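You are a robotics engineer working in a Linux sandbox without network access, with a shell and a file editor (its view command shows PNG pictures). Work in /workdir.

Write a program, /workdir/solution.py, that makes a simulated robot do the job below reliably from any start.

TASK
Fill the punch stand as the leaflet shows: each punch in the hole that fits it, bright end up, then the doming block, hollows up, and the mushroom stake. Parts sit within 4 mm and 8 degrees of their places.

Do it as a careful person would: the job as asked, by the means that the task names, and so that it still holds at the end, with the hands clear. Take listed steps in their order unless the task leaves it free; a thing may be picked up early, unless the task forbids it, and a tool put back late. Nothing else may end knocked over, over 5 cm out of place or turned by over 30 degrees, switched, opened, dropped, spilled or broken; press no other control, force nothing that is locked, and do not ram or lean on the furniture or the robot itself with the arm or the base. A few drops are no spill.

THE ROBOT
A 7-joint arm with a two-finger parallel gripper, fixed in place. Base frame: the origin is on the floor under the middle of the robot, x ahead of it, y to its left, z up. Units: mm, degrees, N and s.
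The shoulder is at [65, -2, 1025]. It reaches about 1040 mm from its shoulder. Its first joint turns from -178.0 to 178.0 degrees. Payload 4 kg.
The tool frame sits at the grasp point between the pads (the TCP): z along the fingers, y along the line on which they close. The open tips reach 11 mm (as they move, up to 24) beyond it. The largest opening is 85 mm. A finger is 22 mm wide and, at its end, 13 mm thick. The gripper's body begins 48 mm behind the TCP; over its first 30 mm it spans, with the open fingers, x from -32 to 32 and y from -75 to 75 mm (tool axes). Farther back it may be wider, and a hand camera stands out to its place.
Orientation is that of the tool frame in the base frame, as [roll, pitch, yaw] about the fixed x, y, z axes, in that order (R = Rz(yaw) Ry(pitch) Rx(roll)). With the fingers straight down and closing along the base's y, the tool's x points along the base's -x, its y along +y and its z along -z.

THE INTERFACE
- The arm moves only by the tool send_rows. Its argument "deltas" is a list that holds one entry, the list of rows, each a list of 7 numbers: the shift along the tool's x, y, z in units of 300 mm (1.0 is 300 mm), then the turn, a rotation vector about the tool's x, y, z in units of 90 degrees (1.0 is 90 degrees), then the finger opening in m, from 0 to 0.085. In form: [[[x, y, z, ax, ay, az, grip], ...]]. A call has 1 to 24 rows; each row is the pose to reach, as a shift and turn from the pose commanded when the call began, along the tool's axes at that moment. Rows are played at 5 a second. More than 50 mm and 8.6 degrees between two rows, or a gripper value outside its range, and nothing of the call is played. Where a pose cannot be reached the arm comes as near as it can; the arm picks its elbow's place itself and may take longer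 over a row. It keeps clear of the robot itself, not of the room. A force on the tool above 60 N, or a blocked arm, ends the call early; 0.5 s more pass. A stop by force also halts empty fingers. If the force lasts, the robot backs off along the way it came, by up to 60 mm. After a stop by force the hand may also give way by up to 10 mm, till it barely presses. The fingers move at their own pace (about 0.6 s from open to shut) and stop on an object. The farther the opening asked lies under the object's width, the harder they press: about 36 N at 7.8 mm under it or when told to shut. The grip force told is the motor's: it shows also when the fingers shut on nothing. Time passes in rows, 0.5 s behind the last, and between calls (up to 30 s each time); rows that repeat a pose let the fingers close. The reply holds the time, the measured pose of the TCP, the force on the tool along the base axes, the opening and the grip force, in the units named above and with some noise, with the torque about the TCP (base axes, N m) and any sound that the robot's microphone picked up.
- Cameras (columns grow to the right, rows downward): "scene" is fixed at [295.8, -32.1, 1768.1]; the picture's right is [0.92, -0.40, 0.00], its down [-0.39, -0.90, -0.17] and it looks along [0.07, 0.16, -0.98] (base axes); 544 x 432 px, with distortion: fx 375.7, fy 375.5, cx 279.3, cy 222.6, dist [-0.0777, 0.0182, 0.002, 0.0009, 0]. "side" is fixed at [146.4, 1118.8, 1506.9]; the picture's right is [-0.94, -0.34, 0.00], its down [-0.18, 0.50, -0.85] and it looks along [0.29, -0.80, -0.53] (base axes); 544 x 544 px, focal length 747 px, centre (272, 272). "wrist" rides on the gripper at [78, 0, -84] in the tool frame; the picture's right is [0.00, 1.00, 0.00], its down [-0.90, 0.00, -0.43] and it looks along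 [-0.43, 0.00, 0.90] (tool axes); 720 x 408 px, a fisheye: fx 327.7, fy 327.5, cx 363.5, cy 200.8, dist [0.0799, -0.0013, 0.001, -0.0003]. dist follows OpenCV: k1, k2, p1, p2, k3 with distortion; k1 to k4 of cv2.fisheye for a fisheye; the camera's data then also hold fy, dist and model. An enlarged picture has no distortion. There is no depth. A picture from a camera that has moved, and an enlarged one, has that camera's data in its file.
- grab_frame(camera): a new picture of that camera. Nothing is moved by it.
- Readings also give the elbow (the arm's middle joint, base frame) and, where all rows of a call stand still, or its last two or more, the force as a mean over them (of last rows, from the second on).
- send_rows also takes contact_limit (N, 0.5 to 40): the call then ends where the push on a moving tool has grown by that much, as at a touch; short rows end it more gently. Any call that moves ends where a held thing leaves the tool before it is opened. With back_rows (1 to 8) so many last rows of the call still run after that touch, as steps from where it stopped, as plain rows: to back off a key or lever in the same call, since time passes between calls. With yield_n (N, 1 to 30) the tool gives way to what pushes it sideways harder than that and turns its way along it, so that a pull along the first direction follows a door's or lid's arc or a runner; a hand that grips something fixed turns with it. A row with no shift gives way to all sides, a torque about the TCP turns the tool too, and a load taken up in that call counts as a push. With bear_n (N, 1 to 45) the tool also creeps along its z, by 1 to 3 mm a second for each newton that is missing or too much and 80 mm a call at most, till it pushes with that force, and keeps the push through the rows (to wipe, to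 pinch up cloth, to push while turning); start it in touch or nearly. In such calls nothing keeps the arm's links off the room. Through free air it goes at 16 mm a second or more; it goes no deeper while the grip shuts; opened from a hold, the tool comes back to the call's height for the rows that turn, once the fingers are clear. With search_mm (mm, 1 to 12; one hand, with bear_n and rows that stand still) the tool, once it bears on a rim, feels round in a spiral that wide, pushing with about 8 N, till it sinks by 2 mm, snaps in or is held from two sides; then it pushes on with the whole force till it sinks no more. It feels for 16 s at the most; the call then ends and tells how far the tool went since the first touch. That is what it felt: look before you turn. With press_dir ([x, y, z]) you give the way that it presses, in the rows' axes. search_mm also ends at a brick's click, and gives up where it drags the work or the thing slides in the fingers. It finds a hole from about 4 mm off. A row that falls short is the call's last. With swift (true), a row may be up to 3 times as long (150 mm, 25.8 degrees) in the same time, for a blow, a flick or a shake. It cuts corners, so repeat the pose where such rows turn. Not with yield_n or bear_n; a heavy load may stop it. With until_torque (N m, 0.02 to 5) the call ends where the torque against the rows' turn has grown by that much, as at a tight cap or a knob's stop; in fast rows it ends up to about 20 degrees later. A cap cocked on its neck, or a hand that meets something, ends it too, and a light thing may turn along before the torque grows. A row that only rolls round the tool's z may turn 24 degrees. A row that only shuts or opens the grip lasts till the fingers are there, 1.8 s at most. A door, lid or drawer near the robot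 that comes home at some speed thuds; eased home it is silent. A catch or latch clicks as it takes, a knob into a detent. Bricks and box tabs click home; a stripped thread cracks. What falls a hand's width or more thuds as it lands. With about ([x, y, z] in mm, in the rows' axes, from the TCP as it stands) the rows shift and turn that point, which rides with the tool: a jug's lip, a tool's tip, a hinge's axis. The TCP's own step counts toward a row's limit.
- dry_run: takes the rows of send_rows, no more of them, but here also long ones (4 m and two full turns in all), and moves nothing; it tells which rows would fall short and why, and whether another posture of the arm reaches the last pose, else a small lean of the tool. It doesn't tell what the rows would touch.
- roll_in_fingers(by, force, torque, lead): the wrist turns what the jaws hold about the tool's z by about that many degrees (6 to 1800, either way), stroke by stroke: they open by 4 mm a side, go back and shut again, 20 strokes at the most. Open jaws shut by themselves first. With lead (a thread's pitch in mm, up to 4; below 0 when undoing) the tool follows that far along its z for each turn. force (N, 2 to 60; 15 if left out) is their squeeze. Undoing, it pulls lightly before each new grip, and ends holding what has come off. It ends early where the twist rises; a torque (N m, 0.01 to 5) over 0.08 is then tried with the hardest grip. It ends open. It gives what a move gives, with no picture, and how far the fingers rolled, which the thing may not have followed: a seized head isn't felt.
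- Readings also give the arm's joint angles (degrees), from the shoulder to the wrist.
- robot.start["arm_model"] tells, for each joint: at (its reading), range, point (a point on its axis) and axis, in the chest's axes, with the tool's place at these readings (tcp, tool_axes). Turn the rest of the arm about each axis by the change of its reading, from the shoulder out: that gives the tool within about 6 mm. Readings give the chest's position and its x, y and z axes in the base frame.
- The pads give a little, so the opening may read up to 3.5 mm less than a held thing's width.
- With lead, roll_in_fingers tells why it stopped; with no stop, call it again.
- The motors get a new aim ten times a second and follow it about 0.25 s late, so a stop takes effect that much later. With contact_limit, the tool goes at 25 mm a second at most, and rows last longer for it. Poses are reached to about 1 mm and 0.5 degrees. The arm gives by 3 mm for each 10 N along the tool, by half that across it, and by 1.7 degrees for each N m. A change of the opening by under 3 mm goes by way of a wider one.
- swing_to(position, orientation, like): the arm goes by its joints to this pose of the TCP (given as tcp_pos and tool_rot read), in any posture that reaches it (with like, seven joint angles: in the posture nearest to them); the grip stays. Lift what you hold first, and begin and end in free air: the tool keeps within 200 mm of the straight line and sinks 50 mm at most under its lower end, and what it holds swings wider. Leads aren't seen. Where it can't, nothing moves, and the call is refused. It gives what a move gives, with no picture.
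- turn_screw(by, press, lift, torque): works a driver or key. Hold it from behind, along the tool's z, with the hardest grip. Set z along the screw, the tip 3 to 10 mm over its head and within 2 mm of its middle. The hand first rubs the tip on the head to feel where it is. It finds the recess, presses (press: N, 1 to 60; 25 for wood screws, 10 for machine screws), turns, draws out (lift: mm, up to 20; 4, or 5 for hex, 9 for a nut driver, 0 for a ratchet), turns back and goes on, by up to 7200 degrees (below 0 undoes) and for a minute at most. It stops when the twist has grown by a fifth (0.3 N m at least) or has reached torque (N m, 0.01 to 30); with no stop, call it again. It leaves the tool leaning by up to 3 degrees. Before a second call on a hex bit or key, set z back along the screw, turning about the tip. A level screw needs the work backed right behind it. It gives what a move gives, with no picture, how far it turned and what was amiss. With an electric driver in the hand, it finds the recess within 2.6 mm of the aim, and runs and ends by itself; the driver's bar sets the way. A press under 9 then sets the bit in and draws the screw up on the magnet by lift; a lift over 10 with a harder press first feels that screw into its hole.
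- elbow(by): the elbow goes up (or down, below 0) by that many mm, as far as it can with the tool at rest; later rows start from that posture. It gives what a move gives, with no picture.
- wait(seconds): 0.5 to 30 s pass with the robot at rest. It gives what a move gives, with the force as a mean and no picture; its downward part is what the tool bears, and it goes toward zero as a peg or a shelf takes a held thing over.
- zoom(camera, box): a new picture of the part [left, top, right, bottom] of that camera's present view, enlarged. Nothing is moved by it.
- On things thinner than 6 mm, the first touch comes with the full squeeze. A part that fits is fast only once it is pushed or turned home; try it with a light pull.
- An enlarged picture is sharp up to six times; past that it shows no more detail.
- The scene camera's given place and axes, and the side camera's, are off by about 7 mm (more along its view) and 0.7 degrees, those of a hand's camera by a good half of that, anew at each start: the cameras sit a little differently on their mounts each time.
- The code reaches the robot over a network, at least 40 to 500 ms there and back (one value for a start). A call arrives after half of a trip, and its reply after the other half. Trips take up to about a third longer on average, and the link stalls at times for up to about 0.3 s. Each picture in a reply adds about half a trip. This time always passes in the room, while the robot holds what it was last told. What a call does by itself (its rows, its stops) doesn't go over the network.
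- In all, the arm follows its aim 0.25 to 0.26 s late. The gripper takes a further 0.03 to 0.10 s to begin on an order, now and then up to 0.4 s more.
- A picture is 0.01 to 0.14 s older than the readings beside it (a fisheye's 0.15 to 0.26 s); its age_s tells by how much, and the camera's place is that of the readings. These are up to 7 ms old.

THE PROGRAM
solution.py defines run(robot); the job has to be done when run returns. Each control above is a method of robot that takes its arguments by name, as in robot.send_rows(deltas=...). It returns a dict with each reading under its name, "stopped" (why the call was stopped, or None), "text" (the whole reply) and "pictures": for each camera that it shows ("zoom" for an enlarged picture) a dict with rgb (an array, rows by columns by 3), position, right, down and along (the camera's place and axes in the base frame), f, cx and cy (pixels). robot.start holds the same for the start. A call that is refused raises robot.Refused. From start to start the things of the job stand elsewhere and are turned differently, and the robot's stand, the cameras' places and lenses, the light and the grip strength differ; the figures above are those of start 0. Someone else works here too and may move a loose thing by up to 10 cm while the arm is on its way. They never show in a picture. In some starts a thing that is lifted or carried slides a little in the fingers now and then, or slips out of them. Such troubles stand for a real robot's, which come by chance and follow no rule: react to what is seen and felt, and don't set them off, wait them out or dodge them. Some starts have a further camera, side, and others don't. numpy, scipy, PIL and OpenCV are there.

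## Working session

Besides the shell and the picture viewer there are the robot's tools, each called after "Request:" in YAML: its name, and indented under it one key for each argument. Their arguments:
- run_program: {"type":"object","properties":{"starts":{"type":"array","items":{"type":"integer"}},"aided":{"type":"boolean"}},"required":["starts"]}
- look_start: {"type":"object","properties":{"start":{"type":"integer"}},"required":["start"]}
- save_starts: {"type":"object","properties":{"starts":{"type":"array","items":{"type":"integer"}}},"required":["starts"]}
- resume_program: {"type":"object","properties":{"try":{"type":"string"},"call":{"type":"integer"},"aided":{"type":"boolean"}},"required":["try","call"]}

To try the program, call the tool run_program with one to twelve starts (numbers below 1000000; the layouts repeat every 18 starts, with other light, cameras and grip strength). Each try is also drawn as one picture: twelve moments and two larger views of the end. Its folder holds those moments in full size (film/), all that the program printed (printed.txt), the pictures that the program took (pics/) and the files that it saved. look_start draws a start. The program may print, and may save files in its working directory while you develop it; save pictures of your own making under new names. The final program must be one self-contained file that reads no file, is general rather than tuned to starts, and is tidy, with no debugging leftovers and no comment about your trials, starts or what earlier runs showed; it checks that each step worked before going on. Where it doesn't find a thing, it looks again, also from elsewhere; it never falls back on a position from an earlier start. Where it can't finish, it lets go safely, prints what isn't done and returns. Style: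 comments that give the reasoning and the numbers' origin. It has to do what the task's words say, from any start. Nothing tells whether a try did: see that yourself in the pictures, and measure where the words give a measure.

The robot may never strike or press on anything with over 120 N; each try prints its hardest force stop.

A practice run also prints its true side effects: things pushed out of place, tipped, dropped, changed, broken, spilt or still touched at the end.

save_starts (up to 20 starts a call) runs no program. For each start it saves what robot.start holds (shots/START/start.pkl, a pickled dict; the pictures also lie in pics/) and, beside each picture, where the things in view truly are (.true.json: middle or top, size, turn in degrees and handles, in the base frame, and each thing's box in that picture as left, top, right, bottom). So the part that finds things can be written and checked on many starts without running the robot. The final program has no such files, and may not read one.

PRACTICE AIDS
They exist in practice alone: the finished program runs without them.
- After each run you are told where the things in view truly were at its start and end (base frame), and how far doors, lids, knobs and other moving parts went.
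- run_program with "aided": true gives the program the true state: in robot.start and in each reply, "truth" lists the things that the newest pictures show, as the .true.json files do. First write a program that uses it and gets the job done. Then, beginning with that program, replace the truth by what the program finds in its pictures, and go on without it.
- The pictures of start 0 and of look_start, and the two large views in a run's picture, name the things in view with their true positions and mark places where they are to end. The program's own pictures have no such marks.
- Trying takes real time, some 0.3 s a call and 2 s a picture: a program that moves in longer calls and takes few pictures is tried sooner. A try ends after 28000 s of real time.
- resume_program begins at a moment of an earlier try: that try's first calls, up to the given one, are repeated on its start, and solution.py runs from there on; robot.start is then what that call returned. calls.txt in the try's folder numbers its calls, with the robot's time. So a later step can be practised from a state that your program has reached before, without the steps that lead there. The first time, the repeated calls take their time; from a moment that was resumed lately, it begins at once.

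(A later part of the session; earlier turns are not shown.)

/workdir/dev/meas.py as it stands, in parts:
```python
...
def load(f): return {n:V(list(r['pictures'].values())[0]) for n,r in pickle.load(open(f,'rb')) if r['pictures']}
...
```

```bash
cd /workdir; cat src/d_plan.py; cat dev/k2.py; cat dev/truth.py; cat dev/k3.py
```

```text
# ---------------------------------------------------------------- planning

GAP = 12.0          # the fingers open this much wider than what they take or leave
STAND_OFF = 60.0    # length of the straight approach and retreat along the fingers
HOVER = 14.0        # a carried part stops this far over the rim or rest it goes to

# One carry: the grasp, the pose the part is taken to, how far short of it the
# fingers must let go, and the postures before the approach and over the goal.
Leg = namedtuple('Leg', 'grasp goal short before over')


class Planner:
    """What is known of the bench, and the moves that are free of it."""

    def __init__(self, arm, parts):
        self.arm, self.parts = arm, parts
        self.board = self.stand = None
        self.hands = {}

    def hand(self, opening):
        opening = round(min(opening, FULL_OPENING))
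        if opening not in self.hands:
            self.hands[opening] = hand_points(opening)
        return self.hands[opening]

    def fixtures(self):
        """Table, board, stand, racks and the stake's holder."""
        length, width, height = np.array(BOARD_SIZE) / [2, 2, 1]
        boxes = [(self.board, (-length - 15, -900, -200), (500, 900, -height)),
                 (self.board, (-length, -width, -height), (length, width, 0))]
        if self.stand is not None:
            length, width, height = np.array(STAND_SIZE) / [2, 2, 1]
            boxes.append((self.stand, (-length, -width, -height), (length, width, 0)))
        for part in self.parts:
            if part.home is not None:
                below = shift(*part.home[:2, 3], self.board[2, 3])
                if isinstance(part, Punch):
                    below = below @ turn(z=heading(part.home[:3, 2]))
                    boxes += [(below, (s - 4, -30, 0), (s + 4, 30, RACK_HEIGHT + 3)) for s in RAILS]
                else:
                    boxes.append((below @ turn(z=heading(part.home[:3, 0])), (-24, -24, 0), (24, 24, 24)))
        return boxes

    def obstacles(self, but=None):
        length, width, _ = np.array(BOARD_SIZE) / 2
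        # The leaflet leans back by 33 degrees from the board's far edge, with a wall behind it.
        boxes = self.fixtures() + [(self.board @ shift(length + 8, 0, -15) @ turn(y=33), (0, -400, 0), (200, 400, 330)),
                                   (self.board, (length + 220, -900, 0), (900, 900, 1200))]
        # Past the board's ends there may be other things, up to 60 over it.
        free = max([width + 100] + [abs(carry(inv(self.board), p.pose[:3, 3])[1]) + 90
                                    for p in self.parts if p.pose is not None])
        boxes += [(self.board, (-400, y, 0), (500, y + 500, 60)) for y in (free, -free - 500)]
        for part in self.parts:
            if part is not but and part.pose is not None:
                boxes += [(part.pose, a, b) for a, b in part.boxes]
        return Obstacles(boxes)

    def clearance(self, obstacles, opening, poses):
        return min(obstacles.distance(carry(pose, self.hand(opening)), 10) for pose in poses)

    def is_free(self, path, points, obstacles, margin):
        """Whether the hand's points and the arm's links stay clear along straight moves of the joints."""
        steps = [np.linspace(a, b, int(np.abs(b - a).max() / 2.5) + 2)[1:] for a, b in zip(path, path[1:])]
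        poses, places, _ = self.arm.forward(np.vstack(steps))
        elbows, wrists = places[:, 3], places[:, 5]
        links = np.vstack([elbows, (elbows + wrists) / 2, wrists])
        # The links are 50 in radius; the hand also keeps off the arm's own column.
        hands = np.vstack([poses[:, :3, 3], places[:, 6]])
        if obstacles.distance(links, 70) < 70 or norm(hands[:, :2] - self.arm.points[0, :2], axis=1).min() < 140:
            return False
        return all(obstacles.distance(carry(pose, points), margin) >= margin for pose in poses)

    def route(self, start, end, points, obstacles, loaded):
        """Postures that lead from one posture to another, or None.

        The joints turn evenly while the TCP is held to a level line, as low as
        is free: that keeps a load over the board and close to it.
        """
        ends = self.arm.forward(np.array([start, end]))[0]
        margin = min(10, min(obstacles.distance(carry(pose, points)) for pose in ends) - 1)
        span = np.abs(end - start).max()
        if not loaded or span < 8:
            path = np.linspace(start, end, int(span / 60) + 2)
            if self.is_free(path, points, obstacles, margin + 10 * (span > 30 and margin == 10)):
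                return path[1:]
        count = int(max(span / (30 if loaded else 45), norm(ends[1, :3, 3] - ends[0, :3, 3]) / 150)) + 2
        for rise in (0, 30, 60, 100, 150, 220, 300):
            line = np.linspace(ends[0], ends[1], count)
            line[:, 2, 3] = ends[:, 2, 3].max() + rise
            bends = self.arm.solve(np.linspace(start, end, count), line, place_only=True)[0]
            path = [start]
            for posture in [*bends, end]:
                if np.abs(posture - path[-1]).max() > 1:
                    path.append(posture)
            if len(path) == 1 or self.is_free(path, points, obstacles, margin):
                return path[1:-1] + [end]
        return None

    def grips(self, part, source, obstacles):
        """The best free grasp of each family on the part lying at `source`, with its cost."""
        best = {}
        for grasp in sorted(part.grasps, key=lambda g: g.cost):
            pick = source @ grasp.pose
            known = best.get(grasp.family, (np.inf,))[0]
            if pick[2, 2] > -0.4 or grasp.cost >= known or not self.arm.within_reach(pick):
                continue
            room = self.clearance(obstacles, grasp.width + GAP, [pick])
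            if room >= 1:
                room = min(room, self.clearance(obstacles, grasp.width, [pick]),
                           self.clearance(obstacles, grasp.width + GAP, [pick @ shift(z=-d) for d in (12, 25, 45)]))
            cost = grasp.cost + max(0, 3 - room)
            if room >= 1 and cost < known:
                best[grasp.family] = cost, grasp
        return best.values()

    def shortfall(self, part, hold, opening, goal, seated, obstacles):
        """How far above `goal` the part must be let go for the hand to stay free, or None.

        With half of its depth in the hole a part is guided, and slides the rest of the way.
        """
        for short in np.arange(0, part.depth / 2 + 1 if seated else 1, 2.0):
            place = shift(z=short) @ goal @ hold
            if self.clearance(obstacles, opening, [place]) >= (2.5 if seated else 1.5):
                way = [shift(z=20) @ place, shift(z=40) @ place, place @ shift(z=-20), place @ shift(z=-STAND_OFF)]
                return short if self.clearance(obstacles, opening, way) >= 1.5 else None
        return None

    def lift(self, part, pose):
        """How far straight up frees the part from a hole, holder or notch at this pose."""
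        return HOVER + (part.depth if pose[2, 2] > 0.9 else 15)

    def leg(self, part, source, goals, seated, now):
        """The best carry from `source` to one of the goals, or None."""
        obstacles = self.obstacles(but=part)
        options = []
        for cost, grasp in self.grips(part, source, obstacles):
            for goal in goals:
                place = goal @ grasp.pose
                if place[2, 2] < -0.4 and self.arm.within_reach(place):
                    swivel = norm(difference(source, goal)[1])
                    options.append((cost + swivel / 150, grasp, goal))
        best, picks = (np.inf, None), {}
        for cost, grasp, goal in sorted(options, key=lambda option: option[0]):
            if cost >= best[0]:
                break
            if grasp.family not in picks:
                pick = source @ grasp.pose
                way = [pick @ shift(z=-STAND_OFF), pick, shift(z=self.lift(part, source)) @ pick]
                picks[grasp.family] = self.arm.postures(way, now)
            before, lifted, pick_strain = picks[grasp.family]
            if not len(before):
                continue
            short = self.shortfall(part, grasp.pose, grasp.width + GAP, goal, seated, obstacles)
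            if short is None:
                continue
            place = shift(z=short) @ goal @ grasp.pose
            way = [shift(z=self.lift(part, goal)) @ goal @ grasp.pose, place, place @ shift(z=-STAND_OFF)]
            over, _, place_strain = self.arm.postures(way, lifted[np.argsort(pick_strain)[:12]])
            if not len(over):
                continue
            travel = np.abs(lifted[:, None] - over).max(2) / 150 + np.abs(before - now).max(1)[:, None] / 600
            total = cost + short / 10 + pick_strain[:, None] + place_strain + travel
            i, j = np.unravel_index(total.argmin(), total.shape)
            if total[i, j] < best[0]:
                points = np.vstack([self.hand(grasp.width), carry(inv(grasp.pose), part.points)])
                if self.route(lifted[i], over[j], points, obstacles, True) is not None:
                    best = total[i, j], Leg(grasp, goal, short, before[i], over[j])
        return best

    def rests(self, part):
        """Places to put the part down for a new grip."""
        if isinstance(part, Punch):
            # Its own notch, or one that a punch at least as wide has left; either way round.
            for other in sorted((p for p in self.parts if isinstance(p, Punch) and p.home is not None
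                                 and p.shank[1] >= part.shank[1]), key=lambda p: p is not part):
                if other is part or other.pose is None or norm(other.middle(other.pose) - other.middle(other.home)) > 60:
                    between = carry(other.home, np.array([0, 0, np.mean(RAILS)]))
                    for way in (0, 180):
                        for lying, height in zip(part.lying, part.shank):
                            yield (shift(*between[:2], self.board[2, 3] + RACK_HEIGHT + height / 2)
                                   @ turn(z=heading(other.home[:3, 2]) + way) @ lying @ shift(z=-np.mean(RAILS)))
        else:
            # The two roomiest spots on the mat, set down in each way and direction.
            obstacles = self.obstacles(but=part)
            spots = [self.board @ shift(x, y) for x in range(-120, 121, 40) for y in range(-300, 301, 40)]
            spots.sort(key=lambda spot: norm(spot[:2, 3] - self.arm.shoulder[:2]) / 20
                       - obstacles.distance(carry(spot, ring(1, 80, 3)), 200)
                       - 3 * min(70, Obstacles(self.fixtures()[2:]).distance(carry(spot, ring(1, 15, 3)), 70)))
            for lying in part.lying if isinstance(part, Block) else part.lying[1:]:
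                for way in range(0, 360, 90):
                    rest = spots[0] @ turn(z=way) @ lying @ shift(z=-part.length / 2)
                    yield shift(z=self.board[2, 3] - carry(rest, np.vstack(part.solids))[:, 2].min()) @ rest

    def plan(self, part, now):
        """The next carry for this part, and whether it ends in the stand."""
        seats = part.seats(self.stand)
        cost, leg = self.leg(part, part.pose, seats, True, now)
        if leg is not None:
            return leg, True
        for rest in self.rests(part):
            if self.leg(part, rest, seats, True, now)[1] is not None:
                twins = [turn(z=a) for a in (0, -20, 20)] if part.is_round else part.twins
                cost, leg = self.leg(part, part.pose, [rest @ twin for twin in twins], False, now)
                if leg is not None:
                    return leg, False
        raise Setback('the arm cannot take it from where it lies')


import pickle,time,sys
for f in 'a_geometry b_parts c_arm d_plan'.split(): exec(open(f'src/{f}.py').read())
exec(open('dev/truth.py').read())
np.set_printoptions(precision=0,suppress=True,linewidth=170)
for i in map(int,sys.argv[1:]):
    st=pickle.load(open(f'shots/{i}/start.pkl','rb')); K=Kinematics(st); d=truth_of(i)
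    parts=parts_in_order(); P=Planner(K,parts); P.stand=true_stand(d); P.board=P.stand@shift(25,0,-45)
    for p in parts:
        p.pose=true_pose(p,d[p.name]); p.home=None if isinstance(p,Block) else p.pose
    now=np.array(st['joint angles']); print('== start',i,P.stand[:2,3])
    for p in parts:
        for k in range(3):
            t=time.time()
            try: leg,seated=P.plan(p,now)
            except Setback as e: print('  ',p.name,'FAIL'); p.pose=p.seats(P.stand)[0]; break
            T=leg.goal@leg.grasp.pose
            print('  ',p.name[:6],'seat' if seated else 'REST',leg.grasp.family,round(leg.grasp.cost,1),'sh',leg.short,'az',round(heading(P.stand[:3,:3].T@T[:3,2])),leg.before,leg.over,round(time.time()-t,1))
            p.pose=leg.goal; now=leg.over
            if seated: break
import json
def truth_of(i):
    d={}
    for c in ['scene','side','wrist']:
        for t in json.load(open(f'/workdir/shots/{i}/pics/000_{c}.true.json'))['things']: d[t['name']]=t
    return d
def true_pose(part,t):
    c=np.array(t['centre'])
    if isinstance(part,Punch):
        if t['tilt']>45:
            if abs(c[2]-759-part.shank[0]/2)<1.1: c[2]=759+part.shank[0]/2
            return shift(*c)@turn(z=t['yaw']+90)@turn(y=90)@shift(z=-part.length/2)
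    return shift(*c)@turn(z=t['yaw']+90)@shift(z=-part.length/2)
def true_stand(d):
    yaw=d['tiny doming punch']['yaw']+90
    return shift(*d['mushroom stake']['centre'][:2],790)@turn(z=yaw)@shift(-120,230)
import pickle,time,sys
for f in 'a_geometry b_parts c_arm d_plan'.split(): exec(open(f'src/{f}.py').read())
exec(open('dev/truth.py').read())
np.set_printoptions(precision=0,suppress=True,linewidth=170)
i=int(sys.argv[1]); k=int(sys.argv[2])
st=pickle.load(open(f'shots/{i}/start.pkl','rb')); K=Kinematics(st); d=truth_of(i)
parts=parts_in_order(); P=Planner(K,parts); P.stand=true_stand(d); P.board=P.stand@shift(25,0,-45)
for p in parts:
    p.pose=true_pose(p,d[p.name]); p.home=None if isinstance(p,Block) else p.pose
for p in parts[:k]: p.pose=p.seats(P.stand)[0]
p=parts[k]; ob=P.obstacles(but=p); now=np.array(st['joint angles'])
for src in [p.pose]+list(P.rests(p))[:4]:
    print('src',src[:3,3],src[:3,2],src[:3,0])
    for c,g in sorted(P.grips(p,src,ob),key=lambda x:x[1].family):
        pick=src@g.pose; n=len(K.postures([pick@shift(z=-60),pick,shift(z=29)@pick])[0]); o=[]
        for goal in p.seats(P.stand):
            pl=goal@g.pose
            if not K.within_reach(pl): continue
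            sh=P.shortfall(p,g.pose,g.width+GAP,goal,True,ob)
            o.append((sh,None if sh is None else len(K.postures([shift(z=44)@pl,shift(z=sh)@pl,shift(z=sh)@pl@shift(z=-60)])[0])))
        print('  ',g.family,round(c,1),n,[(None if a is None else int(a),b) for a,b in o][:8])
```

```bash
cd /workdir; cat dev/base.py; cat dev/meas.py; cat solution.py | head -80
```

```text
import numpy as np, pickle, time
from scipy.spatial.transform import Rotation as Rot
def rpy(v): return Rot.from_euler('xyz',v,degrees=True).as_matrix()
def to_rpy(R): return Rot.from_matrix(R).as_euler('xyz',degrees=True)
DOWN=np.diag([-1.,1,-1])
def Rz(a): return rpy([0,0,a])
def Ry(a): return rpy([0,a,0])
def Rx(a): return rpy([a,0,0])
class Arm:
    def __init__(s,robot):
        s.r=robot; s.last=robot.start
        s.p=np.array(s.last['tcp_pos'],float); s.R=rpy(s.last['tool_rot']); s.g=0.085; s.log=[]
    def keep(s,name,r):
        s.log.append((name,r)); 
    def dump(s):
        pickle.dump(s.log,open('log.pkl','wb'))
    def move(s,p,R=None,g=None,step=40,hold=1,**kw):
        R=s.R if R is None else R; g=s.g if g is None else g
        d=s.R.T@(np.array(p,float)-s.p); w=Rot.from_matrix(s.R.T@R).as_rotvec(degrees=True)
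        n=int(max(1,np.ceil(np.linalg.norm(d)/step),np.ceil(np.linalg.norm(w)/8)))
        if n>22:
            s.move((s.p+np.array(p))/2,s.R@Rot.from_rotvec(w/2,degrees=True).as_matrix(),g,step,0,**kw)
            return s.move(p,R,g,step,hold,**kw)
        rows=[[*map(float,d*k/n/300),*map(float,w*k/n/90),g] for k in list(range(1,n+1))+[n]*hold]
        t=time.time()
        r=s.r.send_rows(deltas=[rows],**kw)
        s.p=np.array(p,float); s.R=R; s.g=g; s.last=r
        print('move',np.round(p,1),np.round(to_rpy(R),1),'->',r['tcp_pos'],r['tool_rot'],r['joint angles'],r['force'],r['gripper_width'],r['stopped'],list(r['pictures']),round(time.time()-t,1))
        return r
    def swing(s,p,R,like=None):
        kw={} if like is None else {'like':[float(x) for x in like]}
        r=s.r.swing_to(position=[float(x) for x in p],orientation=[float(x) for x in to_rpy(R)],**kw)
        s.p=np.array(p,float); s.R=R; s.last=r
        print('swing',np.round(p,1),np.round(to_rpy(R),1),'->',r['tcp_pos'],r['tool_rot'],r['joint angles'],r['stopped'],r['t'])
        return r
    def zoom(s,name,cam,box):
        r=s.r.zoom(camera=cam,box=[int(b) for b in box]); r['at']={k:v for k,v in s.last.items() if k!='pictures'}; s.keep(name,r); return r
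    def grab(s,name,cam):
        r=s.r.grab_frame(camera=cam); r['at']={k:v for k,v in s.last.items() if k!='pictures'}; s.keep(name,r); return r
def pin(c,P):
    d=np.array(P,float)-c['position']
    return np.array([c['cx']+c['f']*(d@c['right'])/(d@c['along']),c['cy']+c['f']*(d@c['down'])/(d@c['along'])])
CAM=np.array([77.,0,-84.2]); CAX=np.array([[0,1,0],[-0.903,0,-0.43],[-0.43,0,0.903]])
def fish(P_tool):
    d=CAX@(np.array(P_tool)-CAM); r=np.hypot(d[0],d[1]); th=np.arctan2(r,d[2]); td=th*(1+0.0799*th**2)
    return np.array([363.5,200.8])+327.6*td*d[:2]/max(r,1e-9)
def view(a,name,P,dist,yaw,pitch,half,off=0):
    # camera looks at P from dist; pitch 0 = camera axis vertical
    R=Rz(yaw)@Ry(25.45+pitch)@DOWN
    al=R@CAX[2]; c=np.array(P,float)-dist*al; p=c-R@CAM
    try: a.swing(p,R)
    except a.r.Refused as e:
        print('refused',name,e); return
    a.r.wait(seconds=0.5)
    h=327.6*half/dist*0.95; u=fish(R.T@(np.array(P)-p))
    a.zoom(name,'wrist',[u[0]-h,max(0,u[1]-h),u[0]+h,min(408,u[1]+h)])
import numpy as np, cv2, pickle
from scipy.spatial.transform import Rotation as Rot
from scipy.optimize import least_squares
from scipy.ndimage import map_coordinates, gaussian_filter1d
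class V:
    def __init__(s,p):
        s.rgb=p['rgb']; s.img=cv2.GaussianBlur(p['rgb'].astype(np.float32),(0,0),0.8)
        s.c0=np.array(p['position']); R=np.array([p['right'],p['down'],p['along']]); u,_,vt=np.linalg.svd(R); s.R0=u@vt
        s.f=p['f']; s.pp=np.array([p['cx'],p['cy']])
    def pose(s,e): return s.c0+s.R0.T@e[:3], Rot.from_rotvec(e[3:6],degrees=True).as_matrix()@s.R0
    def proj(s,P,e):
        c,R=s.pose(e); d=(P-c)@R.T; return s.pp+s.f*d[...,:2]/d[...,2:]
    def edges(s,uv,n,r,thr=2.5):
        t=np.arange(-r-2,r+2.01,0.5); tg=np.c_[-n[:,1],n[:,0]]
        pr=0
        for k in (-1.5,0,1.5):
            q=(uv+k*tg)[:,None]+t[None,:,None]*n[:,None]
            pr=pr+cv2.remap(s.img,q[...,0].astype(np.float32),q[...,1].astype(np.float32),cv2.INTER_LINEAR,borderMode=cv2.BORDER_REPLICATE)/3
        g=np.linalg.norm(gaussian_filter1d(pr,1.2,axis=1,order=1),axis=2)*2
        w=g*np.exp(-0.5*(t/r)**2); w[:,:3]=0; w[:,-3:]=0
        pk=(g>=np.roll(g,1,1))&(g>=np.roll(g,-1,1)); i=np.argmax(w*pk,1); j=np.arange(len(i)); i=np.clip(i,1,len(t)-2)
        a,b,c=g[j,i-1],g[j,i],g[j,i+1]; off=t[i]+0.25*(a-c)/np.minimum(a-2*b+c,-1e-6)
        h,wd=s.img.shape[:2]
        ok=(b>thr)&pk[j,i]&(uv[:,0]>3)&(uv[:,1]>3)&(uv[:,0]<wd-4)&(uv[:,1]<h-4)
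        return uv+off[:,None]*n,ok
    def ortho(s,e,cen,half,z,res):
        xs=np.arange(-half[0],half[0]+1e-6,res); ys=np.arange(-half[1],half[1]+1e-6,res)
        P=np.stack(np.broadcast_arrays(cen[0]-xs[:,None],cen[1]-ys[None],z),-1); uv=s.proj(P,e).astype(np.float32)
        return cv2.remap(s.rgb,uv[...,0],uv[...,1],cv2.INTER_CUBIC)
def load(f): return {n:V(list(r['pictures'].values())[0]) for n,r in pickle.load(open(f,'rb')) if r['pictures']}
def rect(u,v,a,b,z,n=8):
    P=[];T=[]; t=(np.arange(n)+0.5)/n*1.7-0.85
    for s in (-1,1):
        P+=[np.c_[u+s*a/2+0*t,v+t*b/2,z+0*t],np.c_[u+t*a/2,v+s*b/2+0*t,z+0*t]]; T+=[np.tile([0,1.,0],(n,1)),np.tile([1.,0,0],(n,1))]
    return np.vstack(P),np.vstack(T)
def circ(u,v,d,z,n=24):
    t=np.arange(n)*2*np.pi/n
    return np.c_[u+d/2*np.cos(t),v+d/2*np.sin(t),z+0*t],np.c_[-np.sin(t),np.cos(t),0*t]
def fit(model,x,views,radii,free=None,show=None):
    # model(x,cam)->P,T ; x[:6] is the camera error
    x=np.array(x,float); free=np.arange(len(x)) if free is None else np.array(free)
    for r in radii:
        obs=[]
        for v in views:
            P,T=model(x,v); uv=v.proj(P,x); t=v.proj(P+0.1*T,x)-uv; t/=np.linalg.norm(t,axis=1)[:,None]; n=np.c_[-t[:,1],t[:,0]]
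            m,ok=v.edges(uv,n,r); obs.append((v,m,n,ok))
        def res(y):
            z=x.copy(); z[free]=y
            return np.concatenate([((v.proj(model(z,v)[0],z)-m)*n).sum(1)[ok] for v,m,n,ok in obs])
        s=least_squares(res,x[free],loss='cauchy',f_scale=max(0.3,r/6),max_nfev=12); x[free]=s.x
    print('median',[round(float(np.median(np.abs(((v.proj(model(x,v)[0],x)-m)*n).sum(1)[ok]))),2) for v,m,n,ok in obs])
    return x
def draw(v,P,e,scale=1):
    im=cv2.resize(v.rgb[...,::-1],None,fx=scale,fy=scale,interpolation=cv2.INTER_CUBIC)
    for u in (v.proj(P,e)+0.5)*scale-0.5: cv2.circle(im,(int(u[0]*16),int(u[1]*16)),16,(255,0,255),-1,cv2.LINE_AA,4)
    return im
def ring(r,z,n=32):
    t=np.arange(n)*2*np.pi/n; return np.c_[r*np.cos(t),r*np.sin(t),z+0*t]
def quad(a,b,z): return np.array([[i*a/2,j*b/2,z] for i in (-1,1) for j in (-1,1)],float)
def ball(r,z):
    return np.vstack([ring(r*np.cos(a),z+r*np.sin(a)) for a in np.radians(np.arange(-85,90,10))])
def outline(v,e,pcs,step=5):
    hs=[];off=0
    for p in pcs:
        uv=v.proj(p,e).astype(np.float32); h=cv2.convexHull(uv,returnPoints=False)[:,0]; hs.append((uv[h],h+off)); off+=len(p)
    I=[];J=[];F=[];N=[]
    for k,(uv,h) in enumerate(hs):
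        d=np.roll(uv,-1,0)-uv; l=np.linalg.norm(d,axis=1); c=np.r_[0,np.cumsum(l)]
        for s in np.arange(step/2,c[-1],step):
            i=np.searchsorted(c,s,'right')-1; f=(s-c[i])/l[i]; q=uv[i]+f*d[i]; n=np.array([d[i,1],-d[i,0]])/l[i]
            if any(cv2.pointPolygonTest(o,tuple(map(float,q+1.5*n)),False)>=0 for m,(o,_) in enumerate(hs) if m!=k): continue
            I.append(h[i]);J.append(h[(i+1)%len(h)]);F.append(f);N.append(n)
    return np.array(I),np.array(J),np.array(F)[:,None],np.array(N)
def fit2(model,x,e,views,radii,free=None):
    x=np.array(x,float); free=np.arange(len(x)) if free is None else np.array(free)
    for r in radii:
        obs=[]
        for v in views:
            pcs=model(x); I,J,F,N=outline(v,e,pcs); P=np.vstack(pcs); m,ok=v.edges(v.proj(P[I]*(1-F)+P[J]*F,e),N,r,1.5); obs.append((v,I[ok],J[ok],F[ok],N[ok],m[ok]))
        x0=x.copy()
        def res(y):
            z=x.copy(); z[free]=y; P=np.vstack(model(z))
            return np.concatenate([((v.proj(P[I]*(1-F)+P[J]*F,e)-m)*N).sum(1) for v,I,J,F,N,m in obs]+[0.5*(z-x0)])
        s=least_squares(res,x[free],loss='cauchy',f_scale=max(0.5,r/5),max_nfev=10); x[free]=s.x
    print('  median',round(float(np.median(np.abs(s.fun))),2))
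    return x
def draw2(v,e,pcs,scale=1):
    I,J,F,N=outline(v,e,pcs,8); P=np.vstack(pcs); return draw(v,P[I]*(1-F)+P[J]*F,e,scale)
import numpy as np, pickle, time
from scipy.spatial.transform import Rotation as Rot
def rpy(v): return Rot.from_euler('xyz',v,degrees=True).as_matrix()
def to_rpy(R): return Rot.from_matrix(R).as_euler('xyz',degrees=True)
DOWN=np.diag([-1.,1,-1])
def Rz(a): return rpy([0,0,a])
def Ry(a): return rpy([0,a,0])
def Rx(a): return rpy([a,0,0])
class Arm:
    def __init__(s,robot):
        s.r=robot; s.last=robot.start
        s.p=np.array(s.last['tcp_pos'],float); s.R=rpy(s.last['tool_rot']); s.g=0.085; s.log=[]
    def keep(s,name,r):
        s.log.append((name,r)); 
    def dump(s):
        pickle.dump(s.log,open('log.pkl','wb'))
    def move(s,p,R=None,g=None,step=40,hold=1,**kw):
        R=s.R if R is None else R; g=s.g if g is None else g
        d=s.R.T@(np.array(p,float)-s.p); w=Rot.from_matrix(s.R.T@R).as_rotvec(degrees=True)
        n=int(max(1,np.ceil(np.linalg.norm(d)/step),np.ceil(np.linalg.norm(w)/8)))
        if n>22:
            s.move((s.p+np.array(p))/2,s.R@Rot.from_rotvec(w/2,degrees=True).as_matrix(),g,step,0,**kw)
            return s.move(p,R,g,step,hold,**kw)
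        rows=[[*map(float,d*k/n/300),*map(float,w*k/n/90),g] for k in list(range(1,n+1))+[n]*hold]
        t=time.time()
        r=s.r.send_rows(deltas=[rows],**kw)
        s.p=np.array(p,float); s.R=R; s.g=g; s.last=r
        print('move',np.round(p,1),np.round(to_rpy(R),1),'->',r['tcp_pos'],r['tool_rot'],r['joint angles'],r['force'],r['gripper_width'],r['stopped'],list(r['pictures']),round(time.time()-t,1))
        return r
    def swing(s,p,R,like=None):
        kw={} if like is None else {'like':[float(x) for x in like]}
        r=s.r.swing_to(position=[float(x) for x in p],orientation=[float(x) for x in to_rpy(R)],**kw)
        s.p=np.array(p,float); s.R=R; s.last=r
        print('swing',np.round(p,1),np.round(to_rpy(R),1),'->',r['tcp_pos'],r['tool_rot'],r['joint angles'],r['stopped'],r['t'])
        return r
    def zoom(s,name,cam,box):
        r=s.r.zoom(camera=cam,box=[int(b) for b in box]); r['at']={k:v for k,v in s.last.items() if k!='pictures'}; s.keep(name,r); return r
    def grab(s,name,cam):
        r=s.r.grab_frame(camera=cam); r['at']={k:v for k,v in s.last.items() if k!='pictures'}; s.keep(name,r); return r
def pin(c,P):
    d=np.array(P,float)-c['position']
    return np.array([c['cx']+c['f']*(d@c['right'])/(d@c['along']),c['cy']+c['f']*(d@c['down'])/(d@c['along'])])
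CAM=np.array([77.,0,-84.2]); CAX=np.array([[0,1,0],[-0.903,0,-0.43],[-0.43,0,0.903]])
def fish(P_tool):
    d=CAX@(np.array(P_tool)-CAM); r=np.hypot(d[0],d[1]); th=np.arctan2(r,d[2]); td=th*(1+0.0799*th**2)
    return np.array([363.5,200.8])+327.6*td*d[:2]/max(r,1e-9)
def view(a,name,P,dist,yaw,pitch,half,off=0):
    # camera looks at P from dist; pitch 0 = camera axis vertical
    R=Rz(yaw)@Ry(25.45+pitch)@DOWN
    al=R@CAX[2]; c=np.array(P,float)-dist*al; p=c-R@CAM
    try: a.swing(p,R)
    except a.r.Refused as e:
        print('refused',name,e); return
    a.r.wait(seconds=0.5)
    h=327.6*half/dist*0.95; u=fish(R.T@(np.array(P)-p))
    a.zoom(name,'wrist',[u[0]-h,max(0,u[1]-h),u[0]+h,min(408,u[1]+h)])
def run(robot):
    a=Arm(robot)
    S=np.array([477,252,790.])
    a.move(S+[0,0,170])
    for i,(yaw,pitch,dist) in enumerate([(0,0,280),(0,-30,260),(90,-10,260),(90,-40,260),(180,-10,260),(180,-40,260),(-90,-10,260),(-90,-40,260),(-40,-20,350)]):
        view(a,'S%d'%i,S,dist,yaw,pitch,140)
    for n,P in (('La',[450,553,765]),('Lb',[450,458,765]),('Ra',[447,44,765]),('Rb',[447,-52,765])):
        for i,(yaw,pitch,dist) in enumerate([(0,0,210),(0,-45,190),(90,-45,190),(-90,-45,190)]):
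            view(a,n+str(i),P,dist,yaw,pitch,62)
    for i,(yaw,pitch,dist) in enumerate([(0,0,220),(0,-45,220),(-90,-55,220),(90,-55,240)]):
        view(a,'M%d'%i,[597,22,795],dist,yaw,pitch,58)
    for i,(yaw,pitch,dist) in enumerate([(0,0,220),(0,-45,220),(90,-45,220)]):
        view(a,'B%d'%i,[551,444,765],dist,yaw,pitch,45)
    for i,b in enumerate([[310,108,364,148],[215,75,290,115],[335,25,395,72],[265,70,340,112]]):
        pass
    a.swing([250,450,1030],DOWN)
    for i,b in enumerate([[305,105,365,150],[225,70,290,115],[335,25,395,72],[265,70,340,112],[215,108,275,152]]):
        a.zoom('F%d'%i,'scene',b)
    a.dump()
```

View /workdir/start0/pics/000_scene.png

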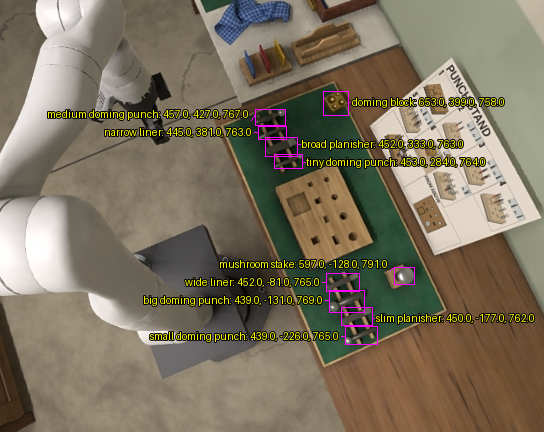

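View /workdir/start0/pics/000_side.png

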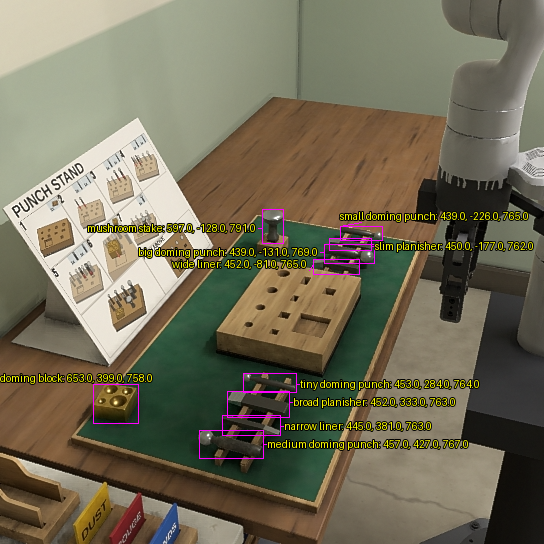

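```bash
cd /workdir; ls v runs/004_start11 runs/004_start11/pics | head -120; cat dev/m5.py; cat dev/m1.py; cat dev/mont.py; python3 -c "
import json;print(json.dumps(json.load(open('shots/0/pics/000_scene.true.json')))[:3000])"
```

```text
runs/004_start11:
calls.txt
film
film.png
log.pkl
pics
printed.txt
solution.py

runs/004_start11/pics:
000_scene.json
000_scene.png
000_side.json
000_side.png
000_wrist.json
000_wrist.png
005_zoom.json
005_zoom.png
009_zoom.json
009_zoom.png
013_zoom.json
013_zoom.png
016_zoom.json
016_zoom.png
020_zoom.json
020_zoom.png
024_zoom.json
024_zoom.png
028_zoom.json
028_zoom.png
031_zoom.json
031_zoom.png
035_zoom.json
035_zoom.png
040_zoom.json
040_zoom.png
044_zoom.json
044_zoom.png
049_zoom.json
049_zoom.png
053_zoom.json
053_zoom.png
057_zoom.json
057_zoom.png
061_zoom.json
061_zoom.png
065_zoom.json
065_zoom.png
068_zoom.json
068_zoom.png
073_zoom.json
073_zoom.png
077_zoom.json
077_zoom.png
081_zoom.json
081_zoom.png
084_zoom.json
084_zoom.png
088_zoom.json
088_zoom.png
091_zoom.json
091_zoom.png
095_zoom.json
095_zoom.png
098_zoom.json
098_zoom.png
102_zoom.json
102_zoom.png
105_zoom.json
105_zoom.png
110_zoom.json
110_zoom.png
114_zoom.json
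114_zoom.png
117_zoom.json
117_zoom.png
118_zoom.json
118_zoom.png
119_zoom.json
119_zoom.png
120_zoom.json
120_zoom.png
121_zoom.json
121_zoom.png

v:
a.png
b.png
scene0.png
scene1.png
scene2.png
side0.png
side1.png
side2.png
import sys; sys.path.insert(0,'dev')
from meas import *; from mont import mont
np.set_printoptions(precision=2,suppress=True,linewidth=150)
L=load('runs/004_start11/log.pkl'); e=np.load('dev/x11.npy')
Rs=Rot.from_euler('z',e[9],degrees=True).as_matrix()
def line(a,b,n):
    P=np.linspace(a,b,n); T=np.tile((np.array(b,float)-a)/np.linalg.norm(np.subtract(b,a)),(n,1)); return P,T
def model(x,v):
    u,d,w,z,v0,v1=x[6:12]; ps=[]
    for s in (1,-1):
        for k in (-1,1):
            for j in (-1,1):
                for a,b in ((v0+1,v0+10),(197,214),(248,268),(292,312),(339,v1-1)): ps.append(line([u+k*d+j*w/2,s*a,z],[u+k*d+j*w/2,s*b,z],5))
            for vv in (v0,v1): ps.append(line([u+k*d-3,s*vv,z],[u+k*d+3,s*vv,z],4))
    return np.vstack([p[0] for p in ps])@Rs.T+e[6:9],np.vstack([p[1] for p in ps])@Rs.T
vs=[L[n] for n in L if n[0] in 'LR']
x=fit(model,np.r_[e[:6],-30,18.5,8,-28,162,347],vs,[10,6,4,3],free=range(6,12)); print(x[6:])
ims=[draw(v,model(x,v)[0],x) for v in (L['Lb0'],L['La1'],L['Rb2'],L['Ra0'])]
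def model2(x,v):
    P,T=rect(x[6],x[7],x[8],x[9],x[10],150); return P@Rs.T+e[6:9],T@Rs.T
vs=[L[n] for n in L if n[0] in 'LRSM']
x=fit(model2,np.r_[e[:6],25,0,358,728,-45],vs,[8,6,4,3],free=range(6,11)); print(x[6:])
ims+=[draw(v,model2(x,v)[0],x) for v in (L['S0'],L['Rb3'],L['M2'],L['S3'])]
cv2.imwrite('v/a.png',mont(ims,4,450))
import sys; sys.path.insert(0,'dev')
from meas import *; from mont import mont
np.set_printoptions(precision=2,suppress=True,linewidth=150)
L=load('runs/004_start11/log.pkl'); vs=[L['S%d'%i] for i in range(9) if 'S%d'%i in L]
def outline(x,v):
    P,T=rect(0,0,x[10],x[11],0,30); R=Rot.from_euler('z',x[9],degrees=True).as_matrix(); return P@R.T+x[6:9],T@R.T
def model(x,v):
    h=x[12:]; ps=[rect(0,0,x[10],x[11],0,30)]+[circ(*h[3*i:3*i+3],0) for i in range(4)]+[rect(*h[12+4*i:16+4*i],0) for i in range(6)]
    R=Rot.from_euler('z',x[9],degrees=True).as_matrix()
    return np.vstack([p[0] for p in ps])@R.T+x[6:9],np.vstack([p[1] for p in ps])@R.T
k=240/338
h=[]
for px,py,d in ((1172,695,19),(1097,695,24),(1016,694,28),(931,694,34)): h+=[(py-630)*k,(px-1052)*k,d*k]
for px,py,a,b in ((1179,630,18,18),(1108,630,23,23),(1031,630,16,28),(946,630,18,37),(1126,560,76,76),(974,560,29,29)): h+=[(py-630)*k,(px-1052)*k,a*k,b*k]
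x=np.r_[np.zeros(6),477,252,790,0,180,240,h]
x=fit(model,x,vs,[20,14,8],free=range(10))
print(x[:12])
x=fit(model,x,vs,[6,4,2,2],free=range(len(x)))
print(x[:12]); print(x[12:24].reshape(-1,3)); print(x[24:].reshape(-1,4))
np.save('dev/x11.npy',x)
cv2.imwrite('v/a.png',mont([draw(v,model(x,v)[0],x) for v in vs[:4]],2))
import cv2,numpy as np,pickle,sys
def mont(ims,cols,size=None,names=None):
    h=max(i.shape[0] for i in ims); w=max(i.shape[1] for i in ims)
    out=[]
    for k,i in enumerate(ims):
        c=np.zeros((h,w,3),np.uint8); c[:i.shape[0],:i.shape[1]]=i
        if size: c=cv2.resize(c,(size,size*h//w),interpolation=cv2.INTER_AREA)
        if names: cv2.putText(c,str(names[k]),(4,16),0,0.55,(0,255,255),1)
        out.append(c)
    while len(out)%cols: out.append(np.zeros_like(out[0]))
    return np.vstack([np.hstack(out[i:i+cols]) for i in range(0,len(out),cols)])
if __name__=='__main__':
    L=dict(pickle.load(open(sys.argv[1],'rb')))
    names=[n for n in sys.argv[5:] if n in L]
    cv2.imwrite(sys.argv[2],mont([list(L[n]['pictures'].values())[0]['rgb'][...,::-1] for n in names],int(sys.argv[3]),int(sys.argv[4]),names))
{"time_s": 0.0, "things": [{"name": "medium doming punch", "centre": [457.0, 427.0, 767.0], "size": [21.0, 21.0, 92.0], "yaw": -90.0, "tilt": 90, "foot_top_z": [755.0, 779.0], "box": [255, 109, 285, 125]}, {"name": "narrow liner", "centre": [445.0, 381.0, 763.0], "size": [9.0, 9.0, 85.0], "yaw": 90.0, "tilt": 90, "foot_top_z": [759.0, 768.0], "box": [258, 126, 286, 139]}, {"name": "broad planisher", "centre": [452.0, 333.0, 763.0], "size": [22.0, 9.0, 90.0], "yaw": -90.0, "tilt": 90, "foot_top_z": [759.0, 768.0], "box": [265, 137, 297, 156]}, {"name": "tiny doming punch", "centre": [453.0, 284.0, 764.0], "size": [13.0, 13.0, 85.0], "yaw": -90.0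, "tilt": 90, "foot_top_z": [756.0, 772.0], "box": [274, 154, 302, 168]}, {"name": "wide liner", "centre": [452.0, -81.0, 765.0], "size": [13.0, 13.0, 90.0], "yaw": -90.0, "tilt": 90, "foot_top_z": [759.0, 772.0], "box": [326, 273, 359, 291]}, {"name": "big doming punch", "centre": [439.0, -131.0, 769.0], "size": [26.0, 26.0, 98.0], "yaw": 90.0, "tilt": 90, "foot_top_z": [754.0, 784.0], "box": [329, 290, 364, 312]}, {"name": "slim planisher", "centre": [450.0, -177.0, 762.0], "size": [16.0, 7.0, 85.0], "yaw": -90.0, "tilt": 90, "foot_top_z": [759.0, 766.0], "box": [341, 307, 372, 325]}, {"name": "small doming punch", "centre": [439.0, -226.0, 765.0], "size": [17.0, 17.0, 88.0], "yaw": 90.0, "tilt": 90, "foot_top_z": [755.0, 775.0], "box": [345, 326, 377, 344]}, {"name": "doming block", "centre": [653.0, 399.0, 758.0], "size": [50.0, 50.0, 26.0], "yaw": -82.0, "tilt": 0, "foot_top_z": [745.0, 771.0], "box": [323, 91, 348, 115]}, {"name": "mushroom stake", "centre": [597.0, -128.0, 791.0], "size": [42.0, 42.0, 85.0], "yaw": -90.0, "tilt": 0, "foot_top_z": [749.0, 834.0], "box": [394, 267, 414, 284]}]}
```

```bash
cd /workdir; python3 dev/mont.py runs/004_start11/log.pkl v/a.png 4 480 La0 La1 La2 La3 Rb0 Rb1 Rb2 Rb3 M0 M1 B1 S0; python3 dev/mont.py runs/004_start11/log.pkl v/b.png 4 480 Lb0 Lb1 Lb2 Lb3 Ra0 Ra1 Ra2 Ra3 S1 S3 S5 S8
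```

```text
(no output)
```

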